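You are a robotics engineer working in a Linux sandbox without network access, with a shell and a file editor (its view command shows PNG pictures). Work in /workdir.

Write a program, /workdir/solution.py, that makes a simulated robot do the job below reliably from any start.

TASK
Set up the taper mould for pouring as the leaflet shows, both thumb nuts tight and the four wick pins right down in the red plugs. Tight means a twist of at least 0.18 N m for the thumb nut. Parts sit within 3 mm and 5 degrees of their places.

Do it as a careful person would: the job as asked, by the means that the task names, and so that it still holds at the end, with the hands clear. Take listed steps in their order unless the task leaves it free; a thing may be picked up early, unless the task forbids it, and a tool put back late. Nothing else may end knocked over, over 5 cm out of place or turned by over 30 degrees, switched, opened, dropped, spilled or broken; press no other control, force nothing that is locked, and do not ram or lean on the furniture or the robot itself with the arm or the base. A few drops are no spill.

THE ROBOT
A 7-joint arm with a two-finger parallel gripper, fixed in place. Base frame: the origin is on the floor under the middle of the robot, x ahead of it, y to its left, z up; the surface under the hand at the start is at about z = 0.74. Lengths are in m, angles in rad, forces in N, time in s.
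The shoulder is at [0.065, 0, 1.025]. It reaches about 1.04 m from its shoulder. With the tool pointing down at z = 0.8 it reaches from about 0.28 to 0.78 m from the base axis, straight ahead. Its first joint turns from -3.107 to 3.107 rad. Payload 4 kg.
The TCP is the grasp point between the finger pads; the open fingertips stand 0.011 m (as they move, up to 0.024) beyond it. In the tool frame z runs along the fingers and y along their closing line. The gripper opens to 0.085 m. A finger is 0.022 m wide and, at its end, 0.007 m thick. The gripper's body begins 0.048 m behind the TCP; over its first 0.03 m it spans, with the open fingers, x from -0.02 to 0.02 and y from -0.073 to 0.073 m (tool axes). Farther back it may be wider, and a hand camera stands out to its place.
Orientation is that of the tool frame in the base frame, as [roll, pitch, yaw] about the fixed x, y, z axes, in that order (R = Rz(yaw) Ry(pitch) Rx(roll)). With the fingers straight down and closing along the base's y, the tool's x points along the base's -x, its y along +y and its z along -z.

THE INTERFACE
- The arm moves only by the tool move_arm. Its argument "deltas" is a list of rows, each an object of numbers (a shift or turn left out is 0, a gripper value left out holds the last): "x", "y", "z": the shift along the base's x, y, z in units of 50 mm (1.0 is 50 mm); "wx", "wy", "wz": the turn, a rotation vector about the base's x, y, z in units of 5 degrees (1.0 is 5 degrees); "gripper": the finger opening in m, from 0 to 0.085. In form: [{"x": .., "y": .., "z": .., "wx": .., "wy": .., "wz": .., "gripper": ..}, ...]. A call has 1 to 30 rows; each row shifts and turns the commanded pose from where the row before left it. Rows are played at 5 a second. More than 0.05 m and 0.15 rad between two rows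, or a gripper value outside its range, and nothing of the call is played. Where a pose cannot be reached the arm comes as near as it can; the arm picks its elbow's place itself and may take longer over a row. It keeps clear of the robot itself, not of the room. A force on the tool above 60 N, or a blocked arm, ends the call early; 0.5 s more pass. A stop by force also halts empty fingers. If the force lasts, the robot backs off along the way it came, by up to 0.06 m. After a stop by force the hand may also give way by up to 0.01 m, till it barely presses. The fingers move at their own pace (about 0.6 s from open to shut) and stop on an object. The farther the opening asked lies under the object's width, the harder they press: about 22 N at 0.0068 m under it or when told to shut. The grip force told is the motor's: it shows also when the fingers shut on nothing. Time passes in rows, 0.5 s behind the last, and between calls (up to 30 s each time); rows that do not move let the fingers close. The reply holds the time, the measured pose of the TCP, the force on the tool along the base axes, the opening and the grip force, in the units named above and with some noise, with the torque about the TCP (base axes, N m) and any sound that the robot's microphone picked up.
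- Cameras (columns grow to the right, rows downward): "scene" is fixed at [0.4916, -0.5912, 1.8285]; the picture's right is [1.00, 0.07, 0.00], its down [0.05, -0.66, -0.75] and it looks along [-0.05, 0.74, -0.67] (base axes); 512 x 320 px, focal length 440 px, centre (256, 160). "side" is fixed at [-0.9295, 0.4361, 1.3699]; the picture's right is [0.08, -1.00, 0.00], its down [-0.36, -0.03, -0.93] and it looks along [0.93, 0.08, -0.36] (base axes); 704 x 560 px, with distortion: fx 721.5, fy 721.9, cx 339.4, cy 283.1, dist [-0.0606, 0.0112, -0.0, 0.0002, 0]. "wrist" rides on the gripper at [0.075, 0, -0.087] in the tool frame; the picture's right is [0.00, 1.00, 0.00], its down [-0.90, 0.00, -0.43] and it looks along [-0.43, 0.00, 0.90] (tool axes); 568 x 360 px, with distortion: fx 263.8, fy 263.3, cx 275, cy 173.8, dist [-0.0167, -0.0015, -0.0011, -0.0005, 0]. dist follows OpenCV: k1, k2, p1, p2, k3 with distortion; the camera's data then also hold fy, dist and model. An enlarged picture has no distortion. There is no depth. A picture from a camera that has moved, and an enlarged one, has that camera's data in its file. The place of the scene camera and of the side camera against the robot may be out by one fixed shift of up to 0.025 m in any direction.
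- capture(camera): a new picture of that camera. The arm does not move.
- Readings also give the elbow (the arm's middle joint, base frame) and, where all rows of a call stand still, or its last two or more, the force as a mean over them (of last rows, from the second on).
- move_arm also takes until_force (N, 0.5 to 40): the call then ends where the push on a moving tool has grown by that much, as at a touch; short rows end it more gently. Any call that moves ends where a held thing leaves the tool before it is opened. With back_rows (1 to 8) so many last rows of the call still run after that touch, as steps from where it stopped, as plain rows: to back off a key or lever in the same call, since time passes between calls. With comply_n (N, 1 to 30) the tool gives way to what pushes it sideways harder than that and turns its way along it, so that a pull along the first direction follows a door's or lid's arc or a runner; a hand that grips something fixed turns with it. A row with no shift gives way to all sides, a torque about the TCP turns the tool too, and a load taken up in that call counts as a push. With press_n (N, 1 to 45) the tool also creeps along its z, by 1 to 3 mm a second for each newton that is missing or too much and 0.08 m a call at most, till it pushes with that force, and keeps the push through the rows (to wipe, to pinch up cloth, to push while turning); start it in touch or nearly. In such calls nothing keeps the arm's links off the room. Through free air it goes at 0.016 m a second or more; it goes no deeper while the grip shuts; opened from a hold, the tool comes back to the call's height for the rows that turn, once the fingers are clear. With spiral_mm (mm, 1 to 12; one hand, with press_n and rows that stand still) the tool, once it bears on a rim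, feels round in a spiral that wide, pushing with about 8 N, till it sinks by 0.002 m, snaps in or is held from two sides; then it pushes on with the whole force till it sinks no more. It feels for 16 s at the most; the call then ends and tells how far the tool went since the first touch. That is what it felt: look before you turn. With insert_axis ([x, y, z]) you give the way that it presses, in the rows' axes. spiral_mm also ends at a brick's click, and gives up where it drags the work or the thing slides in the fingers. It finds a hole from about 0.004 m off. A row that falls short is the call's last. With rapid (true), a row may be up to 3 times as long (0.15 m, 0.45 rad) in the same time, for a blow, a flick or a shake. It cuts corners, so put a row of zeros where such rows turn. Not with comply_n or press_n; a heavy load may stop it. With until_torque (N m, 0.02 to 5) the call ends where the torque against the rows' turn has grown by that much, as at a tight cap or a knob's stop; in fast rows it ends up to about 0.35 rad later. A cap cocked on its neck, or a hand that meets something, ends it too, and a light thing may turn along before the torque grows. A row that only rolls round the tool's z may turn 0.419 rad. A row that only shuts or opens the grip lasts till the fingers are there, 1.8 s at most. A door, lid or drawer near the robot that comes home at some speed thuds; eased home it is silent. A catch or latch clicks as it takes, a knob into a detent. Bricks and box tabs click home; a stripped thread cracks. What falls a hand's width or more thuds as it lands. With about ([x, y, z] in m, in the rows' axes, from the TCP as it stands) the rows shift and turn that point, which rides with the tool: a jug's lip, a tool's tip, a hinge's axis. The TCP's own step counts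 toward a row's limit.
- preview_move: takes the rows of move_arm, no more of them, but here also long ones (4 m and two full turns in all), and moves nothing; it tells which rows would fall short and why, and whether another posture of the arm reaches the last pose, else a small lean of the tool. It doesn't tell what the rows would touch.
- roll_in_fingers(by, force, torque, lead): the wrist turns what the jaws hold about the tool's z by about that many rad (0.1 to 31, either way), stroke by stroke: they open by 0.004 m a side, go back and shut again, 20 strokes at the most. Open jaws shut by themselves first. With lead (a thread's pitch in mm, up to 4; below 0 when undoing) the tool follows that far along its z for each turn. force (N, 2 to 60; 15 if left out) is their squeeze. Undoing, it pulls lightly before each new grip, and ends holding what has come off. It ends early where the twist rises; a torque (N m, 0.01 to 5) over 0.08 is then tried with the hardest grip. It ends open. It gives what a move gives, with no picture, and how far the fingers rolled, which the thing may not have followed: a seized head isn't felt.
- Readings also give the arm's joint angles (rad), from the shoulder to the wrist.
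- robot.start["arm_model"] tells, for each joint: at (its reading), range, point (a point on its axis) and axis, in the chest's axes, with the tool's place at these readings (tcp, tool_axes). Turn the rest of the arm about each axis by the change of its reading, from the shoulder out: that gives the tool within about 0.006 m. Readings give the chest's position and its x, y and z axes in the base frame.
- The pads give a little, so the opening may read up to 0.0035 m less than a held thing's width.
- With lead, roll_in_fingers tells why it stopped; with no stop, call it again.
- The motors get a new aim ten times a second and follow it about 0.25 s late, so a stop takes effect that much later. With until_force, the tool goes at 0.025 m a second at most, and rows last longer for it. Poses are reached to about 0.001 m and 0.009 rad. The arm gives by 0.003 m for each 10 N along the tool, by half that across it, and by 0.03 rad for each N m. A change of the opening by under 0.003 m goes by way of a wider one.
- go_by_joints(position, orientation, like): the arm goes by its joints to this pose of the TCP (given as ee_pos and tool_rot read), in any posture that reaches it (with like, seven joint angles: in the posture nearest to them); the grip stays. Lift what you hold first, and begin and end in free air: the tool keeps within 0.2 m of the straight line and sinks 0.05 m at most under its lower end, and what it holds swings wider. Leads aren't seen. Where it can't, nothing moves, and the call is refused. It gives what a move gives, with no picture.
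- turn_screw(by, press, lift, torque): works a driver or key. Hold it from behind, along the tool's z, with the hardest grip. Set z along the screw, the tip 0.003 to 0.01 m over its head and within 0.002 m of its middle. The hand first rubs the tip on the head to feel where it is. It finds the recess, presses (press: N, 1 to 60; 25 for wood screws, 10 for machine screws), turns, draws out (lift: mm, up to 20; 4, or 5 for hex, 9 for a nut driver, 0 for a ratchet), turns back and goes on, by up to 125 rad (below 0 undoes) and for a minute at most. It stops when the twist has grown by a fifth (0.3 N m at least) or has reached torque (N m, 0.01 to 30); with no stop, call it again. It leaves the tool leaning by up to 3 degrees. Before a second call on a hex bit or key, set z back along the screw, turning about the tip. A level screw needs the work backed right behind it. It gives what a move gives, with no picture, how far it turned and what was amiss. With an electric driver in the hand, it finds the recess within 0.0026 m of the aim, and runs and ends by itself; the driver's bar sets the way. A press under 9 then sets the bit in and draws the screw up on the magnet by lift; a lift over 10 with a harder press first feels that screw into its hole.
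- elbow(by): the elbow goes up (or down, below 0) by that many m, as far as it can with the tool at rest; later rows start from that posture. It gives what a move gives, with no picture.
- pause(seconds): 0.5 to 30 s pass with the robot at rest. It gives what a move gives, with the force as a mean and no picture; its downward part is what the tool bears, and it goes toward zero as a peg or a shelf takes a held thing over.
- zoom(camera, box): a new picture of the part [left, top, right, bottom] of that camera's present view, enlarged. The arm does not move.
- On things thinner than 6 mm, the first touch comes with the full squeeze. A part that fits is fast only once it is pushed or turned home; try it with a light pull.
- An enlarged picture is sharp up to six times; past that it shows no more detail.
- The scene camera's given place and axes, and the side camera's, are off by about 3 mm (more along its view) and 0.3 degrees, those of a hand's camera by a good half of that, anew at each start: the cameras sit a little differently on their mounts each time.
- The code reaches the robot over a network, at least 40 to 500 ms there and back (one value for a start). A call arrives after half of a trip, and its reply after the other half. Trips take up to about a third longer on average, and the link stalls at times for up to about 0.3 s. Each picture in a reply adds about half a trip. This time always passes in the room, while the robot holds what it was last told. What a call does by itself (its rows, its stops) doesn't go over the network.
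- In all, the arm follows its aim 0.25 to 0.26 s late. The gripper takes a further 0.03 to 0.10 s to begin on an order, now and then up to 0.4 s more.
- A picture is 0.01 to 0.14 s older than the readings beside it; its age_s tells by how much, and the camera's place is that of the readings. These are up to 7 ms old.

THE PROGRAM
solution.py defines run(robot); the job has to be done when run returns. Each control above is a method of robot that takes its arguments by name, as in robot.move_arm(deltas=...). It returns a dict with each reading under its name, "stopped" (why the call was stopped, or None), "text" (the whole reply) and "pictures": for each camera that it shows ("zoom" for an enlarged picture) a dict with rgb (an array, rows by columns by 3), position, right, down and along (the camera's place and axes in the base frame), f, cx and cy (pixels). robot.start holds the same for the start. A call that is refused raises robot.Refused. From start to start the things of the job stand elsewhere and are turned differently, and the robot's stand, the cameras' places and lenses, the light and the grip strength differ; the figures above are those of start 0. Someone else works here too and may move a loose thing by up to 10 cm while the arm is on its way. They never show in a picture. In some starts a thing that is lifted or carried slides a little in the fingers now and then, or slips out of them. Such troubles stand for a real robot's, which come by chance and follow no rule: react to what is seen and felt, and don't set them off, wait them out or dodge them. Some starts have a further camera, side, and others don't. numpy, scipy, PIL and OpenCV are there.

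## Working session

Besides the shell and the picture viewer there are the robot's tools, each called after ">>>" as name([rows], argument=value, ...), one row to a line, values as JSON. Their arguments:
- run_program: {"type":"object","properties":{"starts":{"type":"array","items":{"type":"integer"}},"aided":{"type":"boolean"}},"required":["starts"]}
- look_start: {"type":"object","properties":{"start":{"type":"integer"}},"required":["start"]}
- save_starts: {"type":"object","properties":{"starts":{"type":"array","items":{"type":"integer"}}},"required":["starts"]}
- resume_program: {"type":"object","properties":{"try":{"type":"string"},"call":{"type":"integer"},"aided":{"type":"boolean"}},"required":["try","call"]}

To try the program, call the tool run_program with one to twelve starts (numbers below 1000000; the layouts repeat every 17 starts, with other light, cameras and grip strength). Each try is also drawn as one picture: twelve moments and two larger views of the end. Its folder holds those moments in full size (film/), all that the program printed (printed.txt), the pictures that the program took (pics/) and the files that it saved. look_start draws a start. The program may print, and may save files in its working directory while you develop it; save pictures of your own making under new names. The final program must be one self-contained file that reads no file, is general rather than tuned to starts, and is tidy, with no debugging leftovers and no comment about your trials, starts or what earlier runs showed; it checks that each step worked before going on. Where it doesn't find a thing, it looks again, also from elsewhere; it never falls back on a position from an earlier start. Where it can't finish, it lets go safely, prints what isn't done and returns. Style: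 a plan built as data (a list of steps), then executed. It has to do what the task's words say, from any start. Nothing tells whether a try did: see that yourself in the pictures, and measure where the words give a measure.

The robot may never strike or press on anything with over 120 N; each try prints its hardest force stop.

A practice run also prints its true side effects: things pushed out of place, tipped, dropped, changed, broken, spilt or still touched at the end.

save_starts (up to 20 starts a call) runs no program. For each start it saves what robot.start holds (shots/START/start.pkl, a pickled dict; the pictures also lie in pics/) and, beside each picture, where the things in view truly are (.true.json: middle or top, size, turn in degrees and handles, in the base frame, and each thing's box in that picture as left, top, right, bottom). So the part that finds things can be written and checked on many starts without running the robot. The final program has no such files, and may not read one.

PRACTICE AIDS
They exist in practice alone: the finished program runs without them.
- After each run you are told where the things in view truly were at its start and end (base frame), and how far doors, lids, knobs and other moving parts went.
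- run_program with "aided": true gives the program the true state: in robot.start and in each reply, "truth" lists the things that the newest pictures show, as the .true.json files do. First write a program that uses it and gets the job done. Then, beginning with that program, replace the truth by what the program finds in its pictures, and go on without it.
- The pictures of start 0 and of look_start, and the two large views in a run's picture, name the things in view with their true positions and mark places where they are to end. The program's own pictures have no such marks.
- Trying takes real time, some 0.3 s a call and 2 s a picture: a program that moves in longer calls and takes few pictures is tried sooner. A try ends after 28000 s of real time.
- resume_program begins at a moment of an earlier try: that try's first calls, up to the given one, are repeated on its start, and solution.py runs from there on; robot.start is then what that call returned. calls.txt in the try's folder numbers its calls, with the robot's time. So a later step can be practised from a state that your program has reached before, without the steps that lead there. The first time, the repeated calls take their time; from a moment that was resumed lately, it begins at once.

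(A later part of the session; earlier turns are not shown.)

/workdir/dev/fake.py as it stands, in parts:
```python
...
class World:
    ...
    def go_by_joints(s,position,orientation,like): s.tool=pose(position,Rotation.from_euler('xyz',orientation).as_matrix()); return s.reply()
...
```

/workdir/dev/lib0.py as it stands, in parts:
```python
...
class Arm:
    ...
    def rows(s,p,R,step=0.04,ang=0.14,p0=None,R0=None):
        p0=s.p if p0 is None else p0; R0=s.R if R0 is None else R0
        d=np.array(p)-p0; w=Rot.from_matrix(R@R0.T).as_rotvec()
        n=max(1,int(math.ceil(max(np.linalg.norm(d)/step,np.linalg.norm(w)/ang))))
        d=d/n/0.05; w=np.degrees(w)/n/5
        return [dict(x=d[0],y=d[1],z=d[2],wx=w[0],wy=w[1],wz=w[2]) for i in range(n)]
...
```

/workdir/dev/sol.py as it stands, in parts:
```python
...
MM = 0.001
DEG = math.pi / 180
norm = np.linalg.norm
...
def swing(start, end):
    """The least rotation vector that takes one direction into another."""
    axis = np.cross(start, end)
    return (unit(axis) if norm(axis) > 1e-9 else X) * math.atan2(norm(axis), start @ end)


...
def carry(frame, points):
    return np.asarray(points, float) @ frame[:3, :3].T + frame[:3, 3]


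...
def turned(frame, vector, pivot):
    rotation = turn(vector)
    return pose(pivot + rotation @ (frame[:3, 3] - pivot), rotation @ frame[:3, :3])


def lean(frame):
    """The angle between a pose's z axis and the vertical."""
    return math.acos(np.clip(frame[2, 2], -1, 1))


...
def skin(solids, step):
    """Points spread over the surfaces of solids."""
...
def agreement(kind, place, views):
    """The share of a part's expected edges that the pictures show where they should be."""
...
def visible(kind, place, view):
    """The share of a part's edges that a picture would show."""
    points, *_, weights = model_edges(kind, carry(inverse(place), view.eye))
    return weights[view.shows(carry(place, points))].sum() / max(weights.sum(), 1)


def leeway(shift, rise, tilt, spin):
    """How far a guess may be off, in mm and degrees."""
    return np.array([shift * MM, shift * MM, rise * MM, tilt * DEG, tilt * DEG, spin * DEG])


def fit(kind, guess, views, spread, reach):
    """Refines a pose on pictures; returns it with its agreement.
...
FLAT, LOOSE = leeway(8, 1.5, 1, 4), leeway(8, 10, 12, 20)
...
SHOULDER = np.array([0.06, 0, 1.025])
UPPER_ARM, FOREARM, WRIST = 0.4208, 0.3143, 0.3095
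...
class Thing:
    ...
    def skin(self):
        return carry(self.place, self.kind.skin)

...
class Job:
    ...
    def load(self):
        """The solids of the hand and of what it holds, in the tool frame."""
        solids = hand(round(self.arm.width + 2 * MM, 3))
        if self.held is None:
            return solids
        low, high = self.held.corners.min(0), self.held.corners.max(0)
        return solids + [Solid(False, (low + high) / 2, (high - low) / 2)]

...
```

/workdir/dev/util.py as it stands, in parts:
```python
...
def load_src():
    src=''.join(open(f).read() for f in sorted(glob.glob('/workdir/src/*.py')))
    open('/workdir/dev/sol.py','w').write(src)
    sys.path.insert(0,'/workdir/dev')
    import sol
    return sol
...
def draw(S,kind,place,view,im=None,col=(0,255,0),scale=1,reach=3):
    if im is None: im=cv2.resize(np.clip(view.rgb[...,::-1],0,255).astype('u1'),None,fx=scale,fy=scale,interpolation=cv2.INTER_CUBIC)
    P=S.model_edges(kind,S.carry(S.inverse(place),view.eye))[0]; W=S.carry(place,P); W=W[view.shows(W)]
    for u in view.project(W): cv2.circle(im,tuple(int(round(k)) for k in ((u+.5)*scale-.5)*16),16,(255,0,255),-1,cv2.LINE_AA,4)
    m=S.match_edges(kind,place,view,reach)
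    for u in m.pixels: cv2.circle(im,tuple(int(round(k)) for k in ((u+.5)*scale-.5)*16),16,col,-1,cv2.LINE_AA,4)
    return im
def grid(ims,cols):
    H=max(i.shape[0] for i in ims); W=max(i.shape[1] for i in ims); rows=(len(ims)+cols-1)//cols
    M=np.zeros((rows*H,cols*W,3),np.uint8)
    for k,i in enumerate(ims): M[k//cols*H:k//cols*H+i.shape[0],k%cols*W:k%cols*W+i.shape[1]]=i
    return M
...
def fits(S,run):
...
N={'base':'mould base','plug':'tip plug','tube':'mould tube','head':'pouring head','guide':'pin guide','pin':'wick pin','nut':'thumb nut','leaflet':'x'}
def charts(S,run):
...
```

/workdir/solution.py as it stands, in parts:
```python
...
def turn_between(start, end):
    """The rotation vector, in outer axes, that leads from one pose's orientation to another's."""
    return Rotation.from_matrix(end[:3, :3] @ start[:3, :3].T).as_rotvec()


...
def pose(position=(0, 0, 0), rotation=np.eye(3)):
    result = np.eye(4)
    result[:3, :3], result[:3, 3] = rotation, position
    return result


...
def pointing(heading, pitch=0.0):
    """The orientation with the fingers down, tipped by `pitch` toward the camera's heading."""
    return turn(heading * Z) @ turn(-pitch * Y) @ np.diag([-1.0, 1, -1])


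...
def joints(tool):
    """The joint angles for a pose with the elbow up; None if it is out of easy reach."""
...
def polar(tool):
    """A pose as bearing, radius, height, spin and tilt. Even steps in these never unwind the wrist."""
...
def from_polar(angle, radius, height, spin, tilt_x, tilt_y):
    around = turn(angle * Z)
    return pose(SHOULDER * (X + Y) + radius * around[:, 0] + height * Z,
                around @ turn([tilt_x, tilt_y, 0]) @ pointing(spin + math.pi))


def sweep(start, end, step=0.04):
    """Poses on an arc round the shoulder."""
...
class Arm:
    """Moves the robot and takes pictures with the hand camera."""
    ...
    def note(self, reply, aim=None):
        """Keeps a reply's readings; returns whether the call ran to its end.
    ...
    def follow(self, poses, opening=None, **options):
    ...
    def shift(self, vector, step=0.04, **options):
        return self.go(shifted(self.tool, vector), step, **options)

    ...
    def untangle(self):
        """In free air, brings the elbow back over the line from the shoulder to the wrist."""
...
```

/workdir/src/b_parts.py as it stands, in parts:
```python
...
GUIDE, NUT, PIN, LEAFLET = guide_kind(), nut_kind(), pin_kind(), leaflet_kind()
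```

View /tmp/show.png

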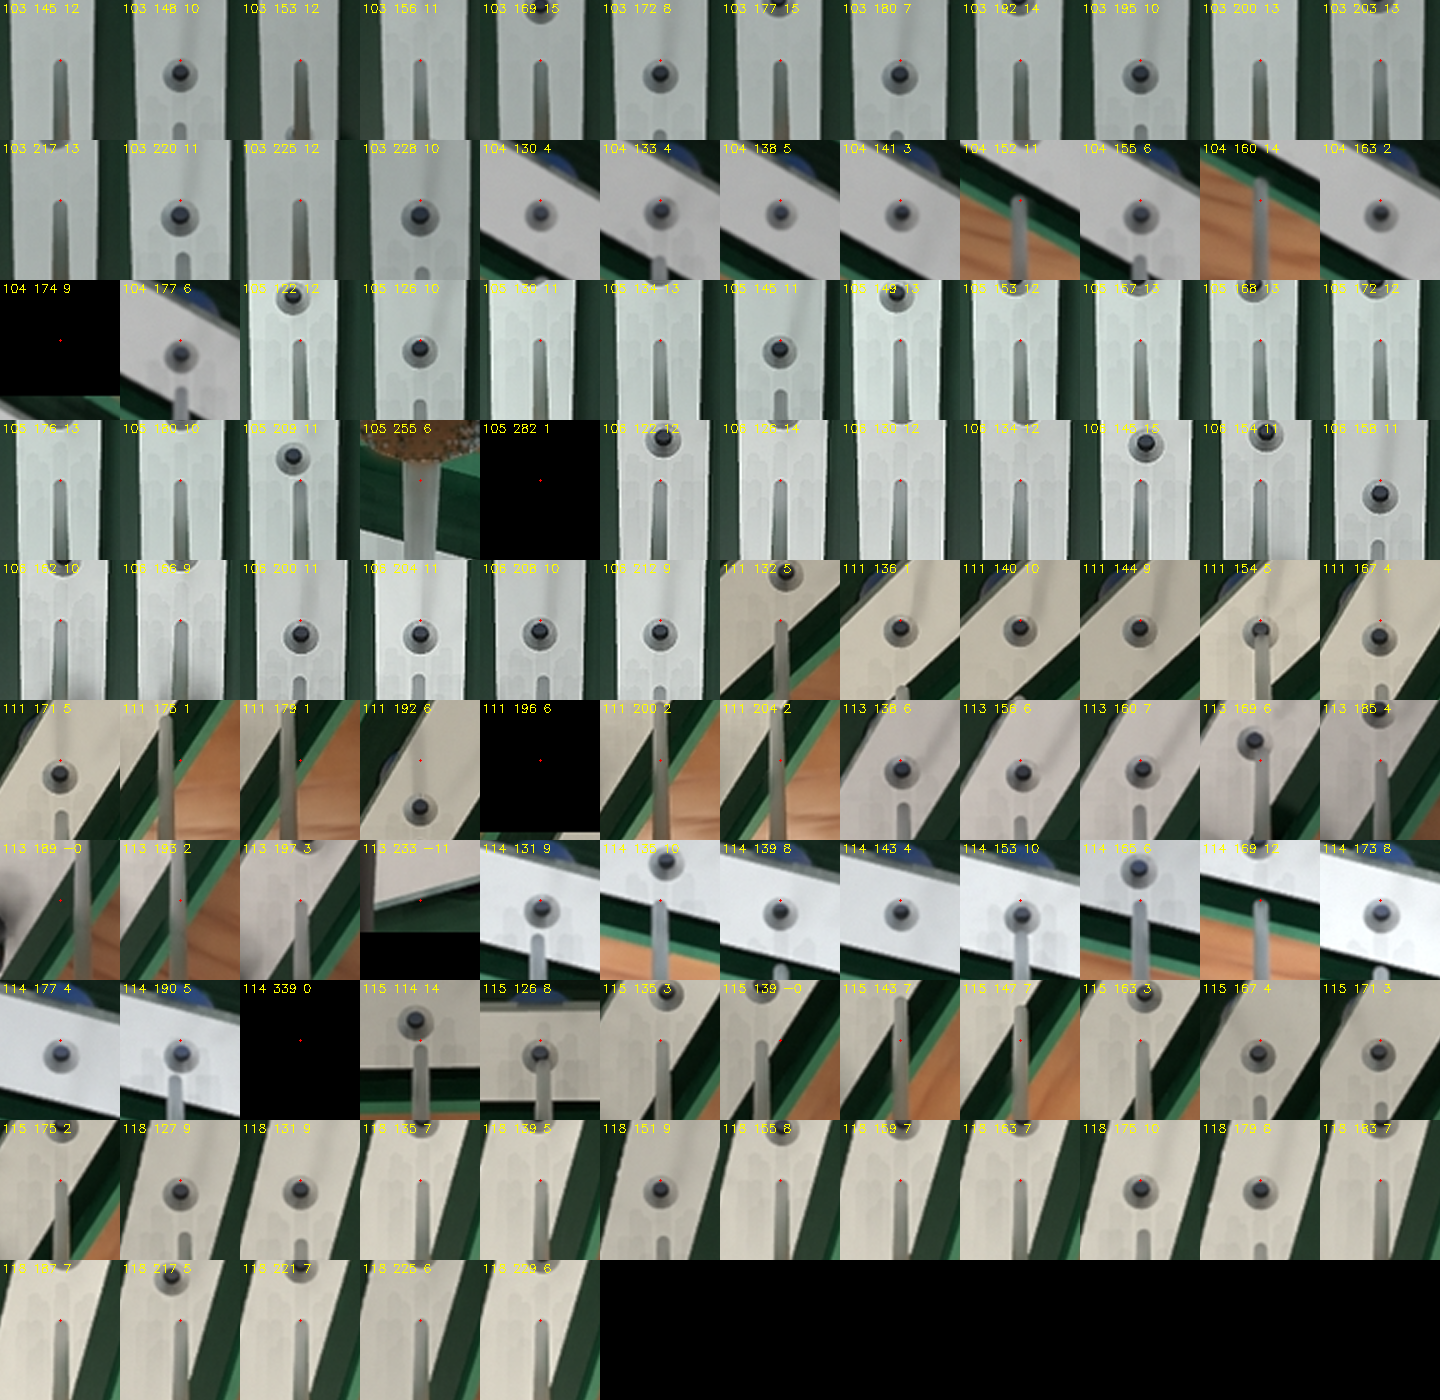

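```bash
cd /workdir && cat > /tmp/t5.py <<'E'
import sys,re; sys.path.insert(0,'/workdir/dev')
from util import *
S=load_src(); from sol import *
R={}
for s in (103,104,105,106,111,113,114,115,118):
    run=f'017_start{s}'; F=fits(S,run); ctx=''
    for l in open(f'/workdir/runs/{run}/trace.txt'):
        if l.startswith('>'): ctx=l.split()[1]
        m=re.match(r'\s+fit pin pics \[(.*?)\] q(\S+) .*foot(\S+) err (\[.*\]) i(\d+)',l)
        if m and ctx in('take','check_seat'):
            k,g,p,sp,r,mk=F[int(m[5])]; e=np.array([float(x) for x in m[4][1:-1].split()])*MM
            true=carry(p,[0,0,.06535])-e-MM*Z
            if lean(g)>10*DEG or norm(e)>0.008: continue
            V=mk()
            p1,q=fit(PIN,g,V,sp,r)
            up=turned(g,swing(g[:3,2],Z),carry(g,PIN.middle)); p2,q2=fit(PIN,up,V,leeway(4,3,.02,1),r)
            R.setdefault((ctx,len(V)),[]).append([*(carry(p1,[0,0,.06535])-true)*1e3,lean(p1)/DEG,q,*(carry(p2,[0,0,.06535])-true)*1e3,q2])
for k,v in R.items(): v=np.array(v); print(k,len(v)); print(v.mean(0)); print(v.std(0)); print(v.min(0)); print(v.max(0))
E
python3 /tmp/t5.py
```

```text
('take', 1) 38
[ 0.38 -0.03  0.53  2.10  0.85 -0.23  0.48  0.37  0.84]
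[ 0.68  0.57  1.27  2.34  0.22  1.97  1.98  1.28  0.22]
[-0.50 -1.70 -1.40  0.36  0.00 -6.63 -0.98 -2.08  0.00]
[  3.44   1.30   4.50  10.10   0.94   2.10   6.99   3.65   0.95]
('take', 2) 37
[ 0.56 -0.16 -0.36  1.98  0.90  0.24 -0.01  0.21  0.89]
[ 0.56  0.46  1.33  1.11  0.03  1.04  0.62  0.97  0.03]
[-0.31 -1.28 -3.32  0.06  0.73 -1.32 -1.08 -1.97  0.78]
[ 2.09  0.79  2.14  4.84  0.93  2.08  1.25  1.80  0.94]
('check_seat', 1) 44
[-0.44  0.15  0.61  0.77  0.84 -0.33 -0.25 -0.06  0.85]
[ 0.74  0.67  2.30  0.41  0.11  0.68  0.49  2.31  0.17]
[-2.01 -1.78 -3.27  0.19  0.50 -2.13 -1.24 -3.89  0.00]
[ 2.22  1.12  9.29  2.03  1.00  1.62  0.59  7.19  1.00]
```

```bash
cd /workdir && cat > dev/tstudy.py <<'E'
import sys,re,time; sys.path.insert(0,'/workdir/dev')
from util import *
S=load_src(); from sol import *
def cases(runs):
    for run in runs:
        C=charts(S,run); last=None
        for i,c in enumerate(C):
            if c['name']=='find': last=c; continue
            g=[(p,q) for p,q in last['result'] if norm(carry(p,c['kind'].middle)[:2]-c['centre'])<1e-6] if last and last['kind'] is c['kind'] else []
            if g: yield run,i,c,g[0][0],g[0][1]
def err(c,p):
    k=c['kind']; mid=carry(p,(k.skin.max(0)+k.skin.min(0))/2)
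    T=[t for t in c['truth'] if t['name']==N[k.name]]
    if not T: return 999,0
    t=min(T,key=lambda t:norm(t['centre']-mid)); return round(norm(t['centre']-mid)*1e3),t.get('tilt')
if __name__=='__main__':
    for run,i,c,g,q0 in cases(['017_start'+s for s in sys.argv[1].split(',')]):
        V=c['views'](); k=c['kind']; t=time.time()
        p,q=fit(k,g,V,LOOSE,9*MM)
        print(run[-3:],'c%d'%i,k.name,'guess q%.2f l%.0f'%(q0,lean(g)/DEG),err(c,g),(carry(g,k.middle)*1e3).round(),'| old q%.2f'%c['result'][1],err(c,c['result'][0]) if c['result'][0] is not None else None,'| direct q%.2f l%.0f'%(q,lean(p)/DEG),err(c,p),np.array([visible(k,p,v) for v in V]),flush=True)
E
(python3 dev/tstudy.py 103,104,105,106,107,111 > /tmp/a.txt & python3 dev/tstudy.py 113,114,115,116,117,118 > /tmp/b.txt; wait); cat /tmp/a.txt /tmp/b.txt | wc -l; cat /tmp/a.txt | cut -c1-170 | awk 'NR%2==0'
```

```text
108Traceback (most recent call last):
  File "/workdir/dev/tstudy.py", line 17, in <module>
    for run,i,c,g,q0 in cases(['017_start'+s for s in sys.argv[1].split(',')]):
                        ~~~~~^^^^^^^^^^^^^^^^^^^^^^^^^^^^^^^^^^^^^^^^^^^^^^^^^
  File "/workdir/dev/tstudy.py", line 6, in cases
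    C=charts(S,run); last=None
  File "/workdir/dev/util.py", line 61, in charts
    K={k.name:k for k in S.SIGNS}; P=zooms(run); out=[]
                         ^^^^^^^
AttributeError: module 'sol' has no attribute 'SIGNS'
```

```bash
cd /workdir && python3 - <<'E'
s=open('dev/util.py').read()
s=s.replace("""    open('/workdir/dev/sol.py','w').write(src)
""","""    if open('/workdir/dev/sol.py').read()!=src:
        t='/workdir/dev/sol.%d'%os.getpid(); open(t,'w').write(src); os.replace(t,'/workdir/dev/sol.py')
""")
open('dev/util.py','w').write(s)
E
python3 dev/tstudy.py 103,104,105,106,107,111 > /tmp/a.txt; cut -c1-150 /tmp/a.txt | awk 'NR%2==0'; cut -c1-150 /tmp/b.txt | awk 'NR%3==0'
```

```text
104 c10 plug guess q0.91 l1 (2, 0) [ 491.00  484.00  745.00] | old q0.88 (1, 0) | direct q0.88 l0 (1, 0) [ 1.00  1.00  1.00  1.00]
107 c8 tube guess q0.87 l59 (512, 58) [811.00 -39.00 772.00] | old q0.43 (602, 58) | direct q0.19 l58 (517, 58) [ 1.00  1.00  0.00  0.00]
107 c15 tube guess q0.87 l60 (512, 58) [810.00 -39.00 773.00] | old q0.78 (598, 58) | direct q0.18 l59 (516, 58) [ 1.00  1.00  0.00  0.00]
107 c23 tube guess q0.90 l62 (350, 0) [793.00 -39.00 776.00] | old q0.33 (355, 0) | direct q0.14 l70 (345, 0) [ 1.00  0.00  0.00  0.00]
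107 c30 tube guess q0.93 l57 (2, 58) [ 610.00  433.00  774.00] | old q0.42 (187, 58) | direct q0.53 l57 (1, 58) [ 1.00  1.00  1.00  1.00]
107 c35 tube guess q0.75 l61 (368, 0) [815.00 -38.00 775.00] | old q0.39 (403, 0) | direct q0.16 l66 (376, 0) [ 1.00  1.00  0.00  0.00]
107 c44 pin guess q0.28 l0 (271, 1) [288.00 -99.00 868.00] | old q0.65 (320, 1) | direct q0.08 l11 (277, 1) [ 1.00  1.00  1.00  1.00]
107 c47 tube guess q0.35 l85 (274, 0) [648.00 -64.00 763.00] | old q0.52 (289, 0) | direct q0.17 l90 (278, 0) [ 0.82  1.00  0.78  0.75]
107 c50 tube guess q0.93 l57 (2, 58) [ 610.00  433.00  774.00] | old q0.43 (180, 58) | direct q0.54 l57 (1, 58) [ 1.00  1.00  1.00  1.00]
107 c52 tube guess q0.23 l60 (283, 0) [655.00 -66.00 743.00] | old q0.41 (227, 0) | direct q0.19 l69 (282, 0) [ 0.57  0.71  0.93  0.92]
111 c9 tube guess q0.89 l0 (3, 0) [ 265.00  754.00  782.00] | old q0.92 (1, 0) | direct q0.92 l0 (1, 0) [ 1.00  1.00  1.00  1.00]
116 c9 plug guess q0.89 l0 (3, 0) [  55.00  788.00  745.00] | old q0.86 (1, 0) | direct q0.85 l0 (1, 0) [ 0.32  1.00  1.00  1.00]
117 c8 tube guess q0.46 l92 (200, 0) [ 642.00 -192.00  748.00] | old q0.59 (251, 0) | direct q0.23 l90 (198, 0) [ 0.68  0.56  0.78  0.59]
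117 c14 tube guess q0.77 l93 (580, 0) [ 323.00 -537.00  757.00] | old q0.47 (515, 0) | direct q0.13 l96 (587, 0) [ 1.00  1.00  1.00  1.00]
117 c18 tube guess q0.95 l90 (2, 90) [ 549.00  184.00  751.00] | old q0.42 (152, 90) | direct q0.69 l90 (1, 90) [ 0.32  1.00  1.00  1.00]
117 c22 tube guess q0.39 l93 (616, 0) [ 875.00 -366.00  751.00] | old q0.80 (550, 0) | direct q0.13 l95 (616, 0) [ 1.00  1.00  1.00  1.00]
117 c26 tube guess q0.44 l92 (423, 0) [ 638.00 -300.00  749.00] | old q0.33 (435, 0) | direct q0.34 l88 (423, 0) [ 0.97  1.00  0.75  0.64]
117 c30 tube guess q0.18 l67 (417, 0) [ 633.00 -299.00  774.00] | old q0.68 (427, 0) | direct q0.12 l69 (417, 0) [ 0.96  1.00  1.00  0.73]
117 c34 tube guess q0.41 l96 (370, 0) [ 639.00 -237.00  751.00] | old q0.64 (349, 0) | direct q0.27 l91 (369, 0) [ 0.97  0.58  0.95  0.58]
117 c39 tube guess q0.45 l91 (335, 0) [ 642.00 -192.00  748.00] | old q0.51 (324, 0) | direct q0.22 l90 (335, 0) [ 0.67  0.57  0.76  0.59]
117 c43 tube guess q0.25 l60 (299, 0) [ 645.00 -146.00  761.00] | old q0.45 (320, 0) | direct q0.16 l62 (299, 0) [ 0.94  0.96  0.86  0.45]
117 c48 tube guess q0.98 l90 (3, 90) [ 549.00  184.00  751.00] | old q0.39 (156, 90) | direct q0.68 l90 (1, 90) [ 0.33  1.00  1.00  1.00]
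117 c52 tube guess q0.95 l90 (2, 90) [ 549.00  184.00  751.00] | old q0.40 (152, 90) | direct q0.70 l90 (1, 90) [ 0.32  1.00  1.00  1.00]
117 c56 tube guess q0.99 l61 (375, 90) [ 772.00 -116.00  774.00] | old q0.67 (345, 0) | direct q0.07 l59 (379, 90) [ 0.76  1.00  0.00  0.00]
117 c60 tube guess q0.28 l63 (279, 0) [ 642.00 -123.00  774.00] | old q0.61 (250, 0) | direct q0.12 l65 (279, 0) [ 0.86  1.00  1.00  0.98]
117 c64 tube guess q0.53 l89 (423, 0) [ 637.00 -300.00  748.00] | old q0.34 (329, 0) | direct q0.39 l90 (424, 0) [ 0.97  1.00  0.87  0.59]
117 c68 tube guess q0.25 l59 (299, 0) [ 645.00 -146.00  762.00] | old q0.42 (318, 0) | direct q0.15 l59 (299, 0) [ 0.94  0.96  0.85  0.83]
117 c73 tube guess q0.44 l91 (302, 0) [ 644.00 -146.00  747.00] | old q0.43 (309, 0) | direct q0.29 l90 (303, 0) [ 0.66  0.66  0.60  0.61]
117 c77 tube guess q0.26 l62 (292, 0) [ 642.00 -142.00  776.00] | old q0.49 (263, 0) | direct q0.11 l62 (292, 0) [ 0.80  1.00  1.00  0.98]
117 c82 tube guess q1.00 l87 (2, 90) [ 549.00  184.00  752.00] | old q0.32 (109, 90) | direct q0.65 l90 (2, 90) [ 0.37  1.00  1.00  1.00]
117 c86 tube guess q0.94 l90 (3, 90) [ 550.00  184.00  751.00] | old q0.37 (143, 90) | direct q0.68 l90 (1, 90) [ 0.39  1.00  1.00  1.00]
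117 c90 tube guess q0.95 l61 (377, 90) [ 775.00 -116.00  774.00] | old q0.65 (351, 0) | direct q0.07 l60 (381, 90) [ 0.80  1.00  0.00  0.00]
117 c94 tube guess q0.25 l61 (294, 0) [ 641.00 -144.00  775.00] | old q0.58 (270, 0) | direct q0.14 l57 (291, 0) [ 0.89  1.00  1.00  0.98]
117 c99 tube guess q0.90 l75 (540, 0) [ 326.00 -491.00  909.00] | old q0.46 (599, 0) | direct q0.08 l76 (545, 0) [ 1.00  1.00  1.00  1.00]
117 c103 tube guess q0.95 l90 (2, 90) [ 550.00  184.00  751.00] | old q0.35 (145, 90) | direct q0.70 l90 (1, 90) [ 0.32  1.00  1.00  1.00]
117 c107 tube guess q0.72 l92 (580, 0) [ 325.00 -538.00  756.00] | old q0.43 (514, 0) | direct q0.15 l96 (587, 0) [ 1.00  1.00  1.00  1.00]
117 c111 tube guess q0.96 l90 (2, 90) [ 550.00  184.00  751.00] | old q0.39 (141, 90) | direct q0.72 l90 (1, 90) [ 0.32  1.00  1.00  1.00]
117 c115 tube guess q1.00 l61 (375, 90) [ 773.00 -116.00  774.00] | old q0.67 (350, 0) | direct q0.08 l61 (382, 90) [ 0.81  1.00  0.00  0.00]
117 c119 tube guess q0.30 l65 (424, 0) [ 641.00 -299.00  750.00] | old q0.38 (435, 0) | direct q0.30 l72 (423, 0) [ 0.66  0.89  0.63  0.37]
117 c123 tube guess q0.26 l59 (300, 0) [ 646.00 -146.00  759.00] | old q0.41 (320, 0) | direct q0.17 l56 (300, 0) [ 0.94  0.96  0.86  0.81]
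117 c128 tube guess q0.41 l92 (302, 0) [ 646.00 -144.00  744.00] | old q0.43 (308, 0) | direct q0.22 l90 (303, 0) [ 0.48  0.84  0.37  0.42]
117 c132 tube guess q0.33 l92 (303, 0) [ 647.00 -144.00  741.00] | old q0.44 (308, 0) | direct q0.22 l93 (302, 0) [ 0.48  0.80  0.35  0.56]
117 c137 tube guess q0.98 l90 (2, 90) [ 549.00  184.00  751.00] | old q0.40 (152, 90) | direct q0.70 l90 (1, 90) [ 0.34  1.00  1.00  1.00]
117 c141 tube guess q0.59 l90 (209, 90) [ 680.00   23.00  773.00] | old q0.39 (118, 90) | direct q0.22 l86 (207, 90) [ 0.85  0.54  0.62  0.90]
117 c145 tube guess q0.95 l90 (3, 90) [ 550.00  184.00  750.00] | old q0.39 (153, 90) | direct q0.68 l90 (1, 90) [ 0.37  1.00  1.00  1.00]
117 c149 tube guess q0.99 l61 (374, 90) [ 772.00 -116.00  773.00] | old q0.65 (349, 0) | direct q0.10 l68 (377, 90) [ 0.58  1.00  0.00  0.00]
117 c153 tube guess q0.24 l58 (293, 0) [ 642.00 -143.00  773.00] | old q0.56 (356, 0) | direct q0.15 l58 (291, 0) [ 0.89  1.00  0.99  0.97]
```

```bash
cd /workdir && sed -i 's/<1e-6\]/<1.5e-3]/' dev/tstudy.py && cat > /tmp/t6.py <<'E'
import sys; sys.path.insert(0,'/workdir/dev')
from tstudy import *
ims=[]
for a in sys.argv[1:]:
    r,idx=a.split(':')
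    for run,i,c,g,q0 in cases(['017_start'+r]):
        if i==int(idx):
            V=c['views'](); p,q=fit(c['kind'],g,V,LOOSE,9*MM)
            for v in V: im=draw(S,c['kind'],p,v,scale=720/v.size[0]); cv2.putText(im,f'{a} {agreement(c["kind"],p,[v]):.2f}',(5,15),0,.5,(255,255,255)); ims.append(im)
cv2.imwrite('/tmp/show.png',grid(ims,2))
E
python3 /tmp/t6.py 107:30 117:18
```

```text
(no output)
```

View /tmp/show.png

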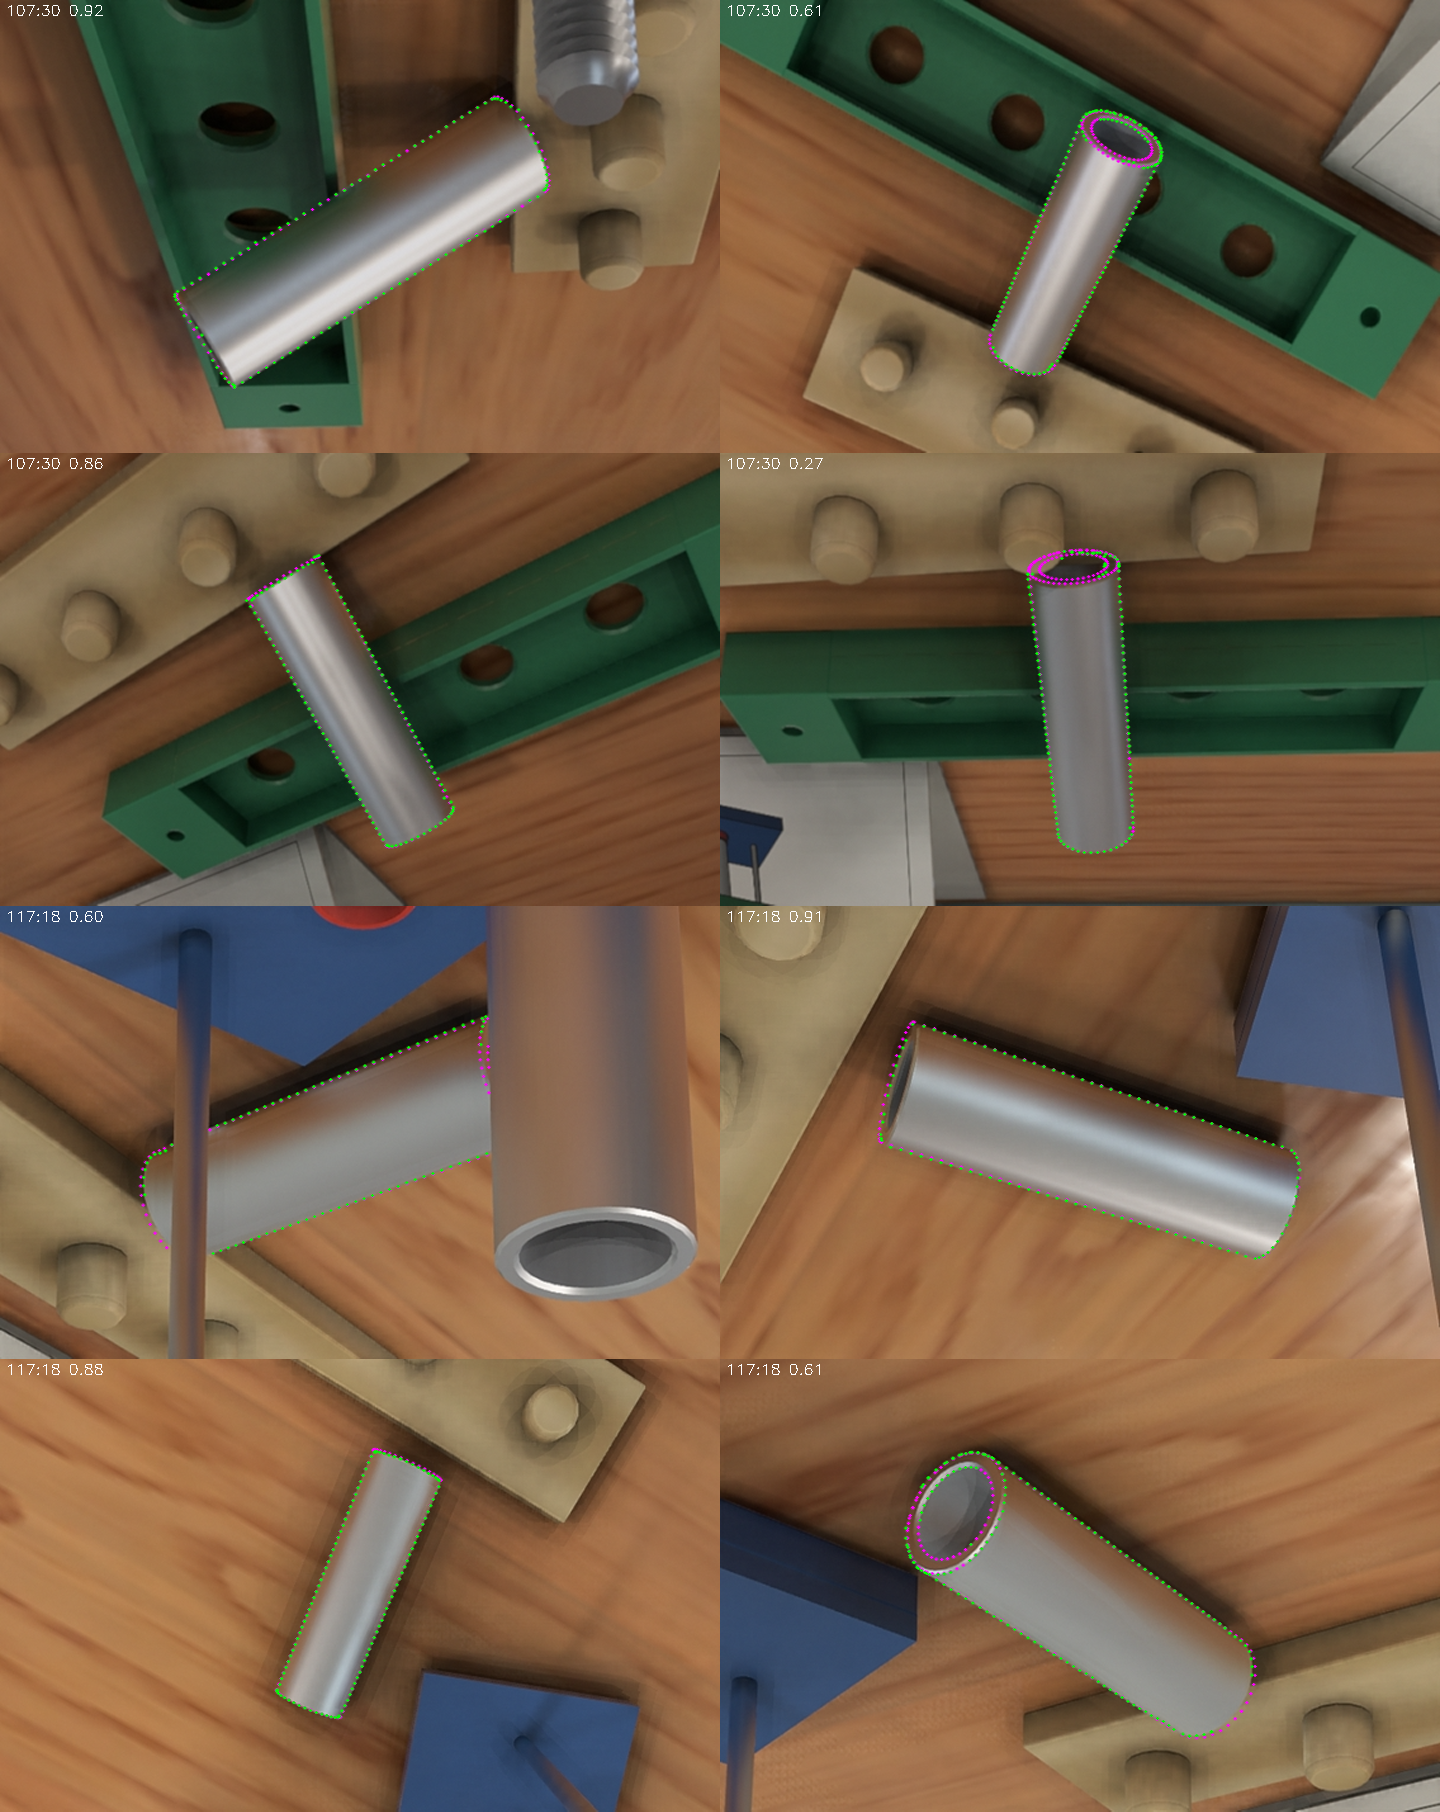

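```bash
cd /workdir && cat > dev/exp3.py <<'E'

def run(robot):
    import pickle
    arm=Arm(robot); rng=np.random.default_rng(1); out=[]
    print([ (j['range']) for j in robot.start['arm_model']['joints']] if isinstance(robot.start['arm_model'],dict) and 'joints' in robot.start['arm_model'] else robot.start['arm_model'])
    arm.shift(max(0,1.14-arm.tool[2,3])*Z); arm.untangle()
    for b in (0.0,0.9,1.6):
        home=from_polar(b,0.45,1.0,0,0,0)
        arm.follow(sweep(arm.tool,home))
        o=Rotation.from_matrix(home[:3,:3]).as_euler('xyz'); arm.note(robot.go_by_joints(position=home[:3,3].tolist(),orientation=o.tolist(),like=joints(home)))
        n=0
        while n<70:
            t=rng.uniform(20,62)*DEG; h=rng.uniform(0,7); tool=pose(from_polar(b,rng.uniform(0.22,0.6),rng.choice([0.76,0.9,1.0]),0,0,0)[:3,3],pointing(h,t*rng.choice([-1,1])))
            if not joints(tool): continue
            a,c=polar(arm.tool),polar(tool); P=[from_polar(*(a+(c-a)*(k+1)/10)) for k in range(10)]; rows=[]
            for s,e in zip([arm.tool]+P,P):
                v=[*(e[:3,3]-s[:3,3])/0.05,*turn_between(s,e)/(5*DEG)]; rows.append(dict(zip(("x","y","z","wx","wy","wz"),map(float,v))))
            r=robot.preview_move(deltas=rows); n+=1
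            out.append((tool,{k:v for k,v in r.items() if k not in('truth','pictures')}))
    pickle.dump(out,open('prev.pkl','wb'))
E
cat src/*.py dev/exp3.py > solution.py
```

```text
(no output)
```

>>> run_program(starts=[0], aided=true)

```text
start 0: the program ran to its end; ended at 102 s after 217 calls; force stops 0; side effects: none; picture: runs/018_start0/film.png
truly, at the start (base frame, m): mould base middle [0.357, 0.356, 0.817], turned -153.0 degrees; tip plug middle [0.009, 0.647, 0.752], turned -180.0 degrees; tip plug middle [0.129, 0.548, 0.752], turned -19.0 degrees; tip plug middle [0.306, 0.462, 0.752], turned 130.0 degrees; tip plug middle [0.144, 0.383, 0.752], turned 47.0 degrees; mould tube middle [0.105, 0.61, 0.785], turned 169.0 degrees; mould tube middle [0.273, 0.606, 0.795], turned -19.0 degrees; mould tube middle [0.013, 0.492, 0.785], turned 99.0 degrees; mould tube middle [0.354, 0.572, 0.785], turned -52.0 degrees; pouring head middle [0.265, 0.803, 0.752], turned 116.0 degrees; pin guide middle [0.7, 0.291, 0.756], turned -45.0 degrees; wick pin middle [0.605, 0.262, 0.812], turned -48.0 degrees; wick pin middle [0.638, 0.225, 0.812], turned -48.0 degrees; wick pin middle [0.669, 0.188, 0.812], turned -48.0 degrees; wick pin middle [0.703, 0.151, 0.812], turned -48.0 degrees; thumb nut middle [0.541, 0.347, 0.747], turned 99.0 degrees
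truly, at the end (base frame, m): mould base middle [0.357, 0.356, 0.817], turned -153.0 degrees; tip plug middle [0.009, 0.647, 0.752], turned -180.0 degrees; tip plug middle [0.129, 0.548, 0.752], turned -19.0 degrees; tip plug middle [0.306, 0.462, 0.752], turned 130.0 degrees; tip plug middle [0.144, 0.383, 0.752], turned 47.0 degrees; mould tube middle [0.105, 0.61, 0.785], turned 169.0 degrees; mould tube middle [0.273, 0.606, 0.795], turned -19.0 degrees; mould tube middle [0.013, 0.492, 0.785], turned 99.0 degrees; mould tube middle [0.354, 0.572, 0.785], turned -52.0 degrees; pouring head middle [0.265, 0.803, 0.752], turned 116.0 degrees; pin guide middle [0.7, 0.291, 0.756], turned -45.0 degrees; wick pin middle [0.605, 0.262, 0.812], turned -48.0 degrees; wick pin middle [0.638, 0.225, 0.812], turned -48.0 degrees; wick pin middle [0.669, 0.188, 0.812], turned -48.0 degrees; wick pin middle [0.703, 0.151, 0.812], turned -48.0 degrees; thumb nut middle [0.541, 0.347, 0.747], turned 99.0 degrees
{'at': [1.48388, 0.34523, -0.05184, 1.38387, 0.01955, 1.41145, 1.60658], 'range': [[-3.05433, 3.05433], [-2.19911, 2.19911], [-3.05433, 3.05433], [0.03491, 2.53073], [-3.05433, 3.05433], [-2.04204, 2.04204], [-3.05433, 3.05433]], 'point': [[0.06, 0.0, -0.1284], [0.0654, -0.0005, 0.0], [0.0779, 0.0699, 0.198], [0.0777, 0.1411, 0.396], [0.0786, 0.347, 0.3634], [0.0821, 0.4516, 0.3468], [0.0822, 0.4518, 0.1793]], 'axis': [[0.0, 0.0, 1.0], [-0.9962, 0.0867, 0.0], [-0.0293, -0.3371, -0.941], [-0.9991, 0.0381, 0.0175], [-0.0349, -0.987, 0.1572], [-0.9994, 0.0351, -0.0018], [-0.0019, -0.0015, 1.0]], 'slides': [False, False, False, False, False, False, False], 'tcp': [0.0825, 0.4521, 0.0373], 'tool_axes': [[-1.0, -0.0007, -0.0019], [-0.0007, 1.0, 0.0015], [0.0019, 0.0015, -1.0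]]}
```

```bash
cd /workdir && cat > /tmp/t7.py <<'E'
import sys,re; sys.path.insert(0,'/workdir/dev')
from util import *
S=load_src(); from sol import *
O=pickle.load(open('runs/018_start0/prev.pkl','rb'))
print(O[0][1])
rows=[]
for tool,r in O:
    w=tool[:3,3]-WRIST*tool[:3,2]-SHOULDER; j=joints(tool); tx=r['text']
    rows.append((norm(w),norm(w[:2]),polar(tool)[1],tool[2,3],180-lean(tool)/DEG,j,tx))
import collections
print(collections.Counter(re.sub(r'[-\d.]+','#',r[-1])[:200] for r in rows).most_common(8))
E
python3 /tmp/t7.py
```

```text
{'stopped': None, 'text': 'every row is in reach', 'every row is in reach': ''}
[('every row is in reach', 208), ("would fall short: row #, # (row #: the arm would meet the robot's body; short by # m and # rad; no clear posture reaches the last pose from here; it does with the tool turned by [#, #, #] rad about th", 1), ("would fall short: row #, #, # (row #: the arm would meet the robot's body; short by # m and # rad; no clear posture reaches the last pose from here; it does with the tool turned by [#, #, #] rad about", 1)]
```

```bash
cd /workdir && cat >> /tmp/t7.py <<'E'
for r in rows:
    if 'short' in r[-1]: print(np.array(r[:5]),np.array(r[5]),r[-1])
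print()
for r in sorted(rows,key=lambda r:r[2])[:25]: print(np.array(r[:5]),np.array(r[5]),r[-1][:20])
E
python3 /tmp/t7.py | cut -c1-420; n=$(grep -n 'did not get' runs/017_start103/trace.txt | head -1 | cut -d: -f1); sed -n "$((n-12)),$((n))p" runs/017_start103/trace.txt | cut -c1-220;  n=$(grep -n 'did not get' runs/017_start118/trace.txt | head -1 | cut -d: -f1); sed -n "$((n-12)),$((n))p" runs/017_start118/trace.txt | cut -c1-220
```

```text
{'stopped': None, 'text': 'every row is in reach', 'every row is in reach': ''}
[('every row is in reach', 208), ("would fall short: row #, # (row #: the arm would meet the robot's body; short by # m and # rad; no clear posture reaches the last pose from here; it does with the tool turned by [#, #, #] rad about th", 1), ("would fall short: row #, #, # (row #: the arm would meet the robot's body; short by # m and # rad; no clear posture reaches the last pose from here; it does with the tool turne
[  0.28   0.23   0.22   1.00  55.95] [ 2.10  0.16  0.00  2.42  0.75  1.35 -2.69] would fall short: row 9, 10 (row 9: the arm would meet the robot's body; short by 0.018 m and 0.105 rad; no clear posture reaches the last pose from here; it does with the tool turned by [-0.122, -0.175, -0.157] rad about the base axes)
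[  0.33   0.22   0.27   1.00  28.50] [ 2.17 -0.10  0.00  2.25  0.58  1.05  1.30] would fall short: row 8, 9, 10 (row 8: the arm would meet the robot's body; short by 0.011 m and 0.14 rad; no clear posture reaches the last pose from here; it does with the tool turned by [-0.244, 0.052, -0.087] rad about the base axes)

[  0.28   0.23   0.22   1.00  55.95] [ 2.10  0.16  0.00  2.42  0.75  1.35 -2.69] would fall short: ro
[  0.32   0.29   0.23   1.00  56.11] [-0.11  0.26  0.00  2.28 -0.71  1.41 -0.46] every row is in reac
[  0.39   0.37   0.24   0.90  34.67] [-0.41  0.44  0.00  2.05 -0.35  1.19  2.77] every row is in reac
[  0.41   0.38   0.25   1.00  52.88] [-0.69  0.40  0.00  1.98 -0.54  1.56 -0.46] every row is in reac
[  0.45   0.37   0.26   1.00  24.96] [-0.21  0.23  0.00  1.85 -0.17  1.46 -0.36] every row is in reac
[  0.39   0.39   0.26   0.76  29.13] [ 0.69  0.77  0.00  2.05 -0.23  0.82 -0.15] every row is in reac
[  0.41   0.36   0.26   1.00  44.34] [ 0.27  0.30  0.00  1.98 -0.53  1.47 -0.58] every row is in reac
[  0.33   0.22   0.27   1.00  28.50] [ 2.17 -0.10  0.00  2.25  0.58  1.05  1.30] would fall short: ro
[  0.42   0.41   0.27   0.90  39.80] [ 0.45  0.53  0.00  1.95 -0.41  1.27  2.75] every row is in reac
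[  0.33   0.28   0.28   1.00  49.62] [ 1.78  0.17  0.00  2.26  0.80  1.29  0.66] every row is in reac
[  0.36   0.35   0.28   0.90  40.37] [ 2.22  0.45  0.00  2.14  0.61  1.11 -2.66] every row is in reac
[  0.30   0.16   0.28   1.00  26.66] [-0.33 -0.28  0.00  2.36 -0.44  0.75 -2.15] every row is in reac
[  0.40   0.40   0.28   0.90  55.30] [ 0.91  0.66  0.00  2.01 -0.64  1.32 -0.33] every row is in reac
[  0.43   0.39   0.28   1.00  48.15] [-0.63  0.38  0.00  1.93 -0.57  1.51  2.57] every row is in reac
[  0.39   0.38   0.28   0.76  55.95] [-0.75  1.02  0.00  2.06 -0.82  1.02 -0.06] every row is in reac
[  0.27   0.25   0.29   0.90  41.64] [ 0.78  0.32  0.00  2.44  1.01  0.87 -2.66] every row is in reac
[  0.50   0.45   0.29   1.00  37.42] [ 0.64  0.45  0.00  1.66 -0.24  1.65  2.80] every row is in reac
[  0.49   0.48   0.29   0.90  51.51] [ 1.31  0.74  0.00  1.72  0.38  1.52  0.30] every row is in reac
[  0.36   0.33   0.29   0.90  32.92] [ 0.37  0.37  0.00  2.16 -0.61  1.00 -0.64] every row is in reac
[  0.32   0.28   0.29   0.90  21.93] [-0.41  0.20  0.00  2.29 -0.57  0.76 -1.07] every row is in reac
[  0.44   0.43   0.29   0.76  56.06] [ 2.23  1.03  0.00  1.90  0.67  1.13  0.15] every row is in reac
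[  0.38   0.28   0.29   1.00  27.47] [-0.50  0.05  0.00  2.10 -0.52  1.14  2.00] every row is in reac
[  0.45   0.40   0.30   1.00  41.16] [ 1.08  0.35  0.00  1.85 -0.50  1.49  2.51] every row is in reac
[  0.55   0.54   0.30   0.90  51.43] [-0.02  0.83  0.00  1.49 -0.02  1.72 -0.02] every row is in reac
[  0.37   0.34   0.30   0.90  34.11] [ 1.07  0.40  0.00  2.13 -0.61  1.02  2.51] every row is in reac
   #870 t2270 move[8]  p [  167.7   490.4  1139.3] F [-0.2 -0.2  0.4] w85.2 j3 -0.8 j7 -2.0 
     fit pin pics [869, 871, 872] q0.42 d [-1.1  1.3 -1.0] rot [-0.5 -0.6 -0.2] foot-0.7 err [-1.9  1.0 24.1] i276
     find pin pics 859 872 c13 cpu6 q0.87 [ 421.0  233.0  744.0] l98 e8; q0.53 [386.0 -14.0 746.0] l101 e162;
> study ('pin', [421.0, 233.0, 744.0], 98)
   #873 t2282 move[25]  p [451.3 -62.7 965.9] F [-0.4  0.6 -0.5] w85.2 j3 -0.9 j7 -1.2 
   #875 t2288 move[23]  p [ 409.6  174.5  993.9] F [-0.3  0.2  0.3] w85.2 j3 -1.4 j7 -0.5 
   #877 t2293 move[20]  p [ 315.0  433.0  964.2] F [ 0.0 -1.0  0.4] w85.2 j3 -0.5 j7 0.6 
   #879 t2296 move[16]  p [ 199.3  225.4  970.4] F [ 0.7 -0.1  1.0] w85.2 j3 -0.9 j7 0.5 
   #880 t2300 go_b[0]  p [ 199.3  225.9  970.2] F [ 0.4  1.1  0.6] w85.2 j3 -0.2 j7 0.0 
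   #881 t2303 move[23]  p [ 187.1  208.4  968.7] F [-0.7  0.9 -0.1] w85.2 j3 -0.6 j7 0.3 
   #882 t2306 go_b[0]  p [ 187.3  208.7  968.3] F [ 1.3 -0.7 -0.5] w85.2 j3 -0.1 j7 0.0 
   #883 t2310 move[23]  p [ 185.8  203.9  969.2] F [-1.0 -0.4 -0.5] w85.2 j3 -0.5 j7 0.3 
!! Setback the arm did not get there
     fit pin pics [939, 941, 942] q0.29 d [-0.7 -1.3 -0.9] rot [ 0.6 -0.2  0.9] foot-0.8 err [ 0.4 -0.5 25.0] i256
     fit pin pics [939, 941, 942] q0.06 d [-1.6 -1.3 -0.2] rot [-0.0  0.4 -0.5] foot-1.3 err [  2.4   4.3  24.6] i257
     fit pin pics [939, 941, 942] q0.01 d [ 0.3  0.1  0.0] rot [-0.1  0.1 -0.2] foot127.9 err [-122.5  -69.5   78.7] i258
     find pin pics 902 942 c20 cpu77 q0.82 [ 347.0  492.0  743.0] l101 e11; q0.79 [ 455.0 -117.0  747.0] l91 e2; q0.79 [ 394.0  360.0  745.0] l83 e6; q0.64 [ 390.0 -157.0  744.0] l120 e31; q0.63 [ 349.0  488.0  768.0] l8
> study ('pin', [347.0, 492.0, 743.0], 101)
   #943 t2594 move[24]  p [ 515.0  241.1  968.1] F [-0.8 -0.4  1.3] w85.3 j3 -1.0 j7 -1.4 
   #945 t2600 move[23]  p [ 361.9  427.0  993.8] F [ 0.4  0.8  0.0] w85.3 j3 -1.2 j7 -0.5 
   #947 t2605 move[19]  p [ 273.7  533.7  962.2] F [ 1.0 -0.6 -0.6] w85.3 j3 -0.9 j7 0.8 
   #949 t2608 move[15]  p [ 160.6  351.9  969.9] F [-0.1  0.3 -1.2] w85.3 j3 -1.3 j7 0.6 
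   #950 t2612 go_b[0]  p [ 160.3  352.3  970.4] F [-0.1 -0.4  0.2] w85.3 j3 -0.1 j7 -0.0 
   #951 t2617 move[25]  p [ 153.9  339.0  970.0] F [ 0.3 -0.3  0.0] w85.3 j3 -0.4 j7 0.6 
   #952 t2618 move[9]  p [ 154.1  339.0  970.1] F [ 0.8 -0.2  0.0] w85.3 j3 -0.4 j7 0.6 
!! Setback the arm did not get there
```

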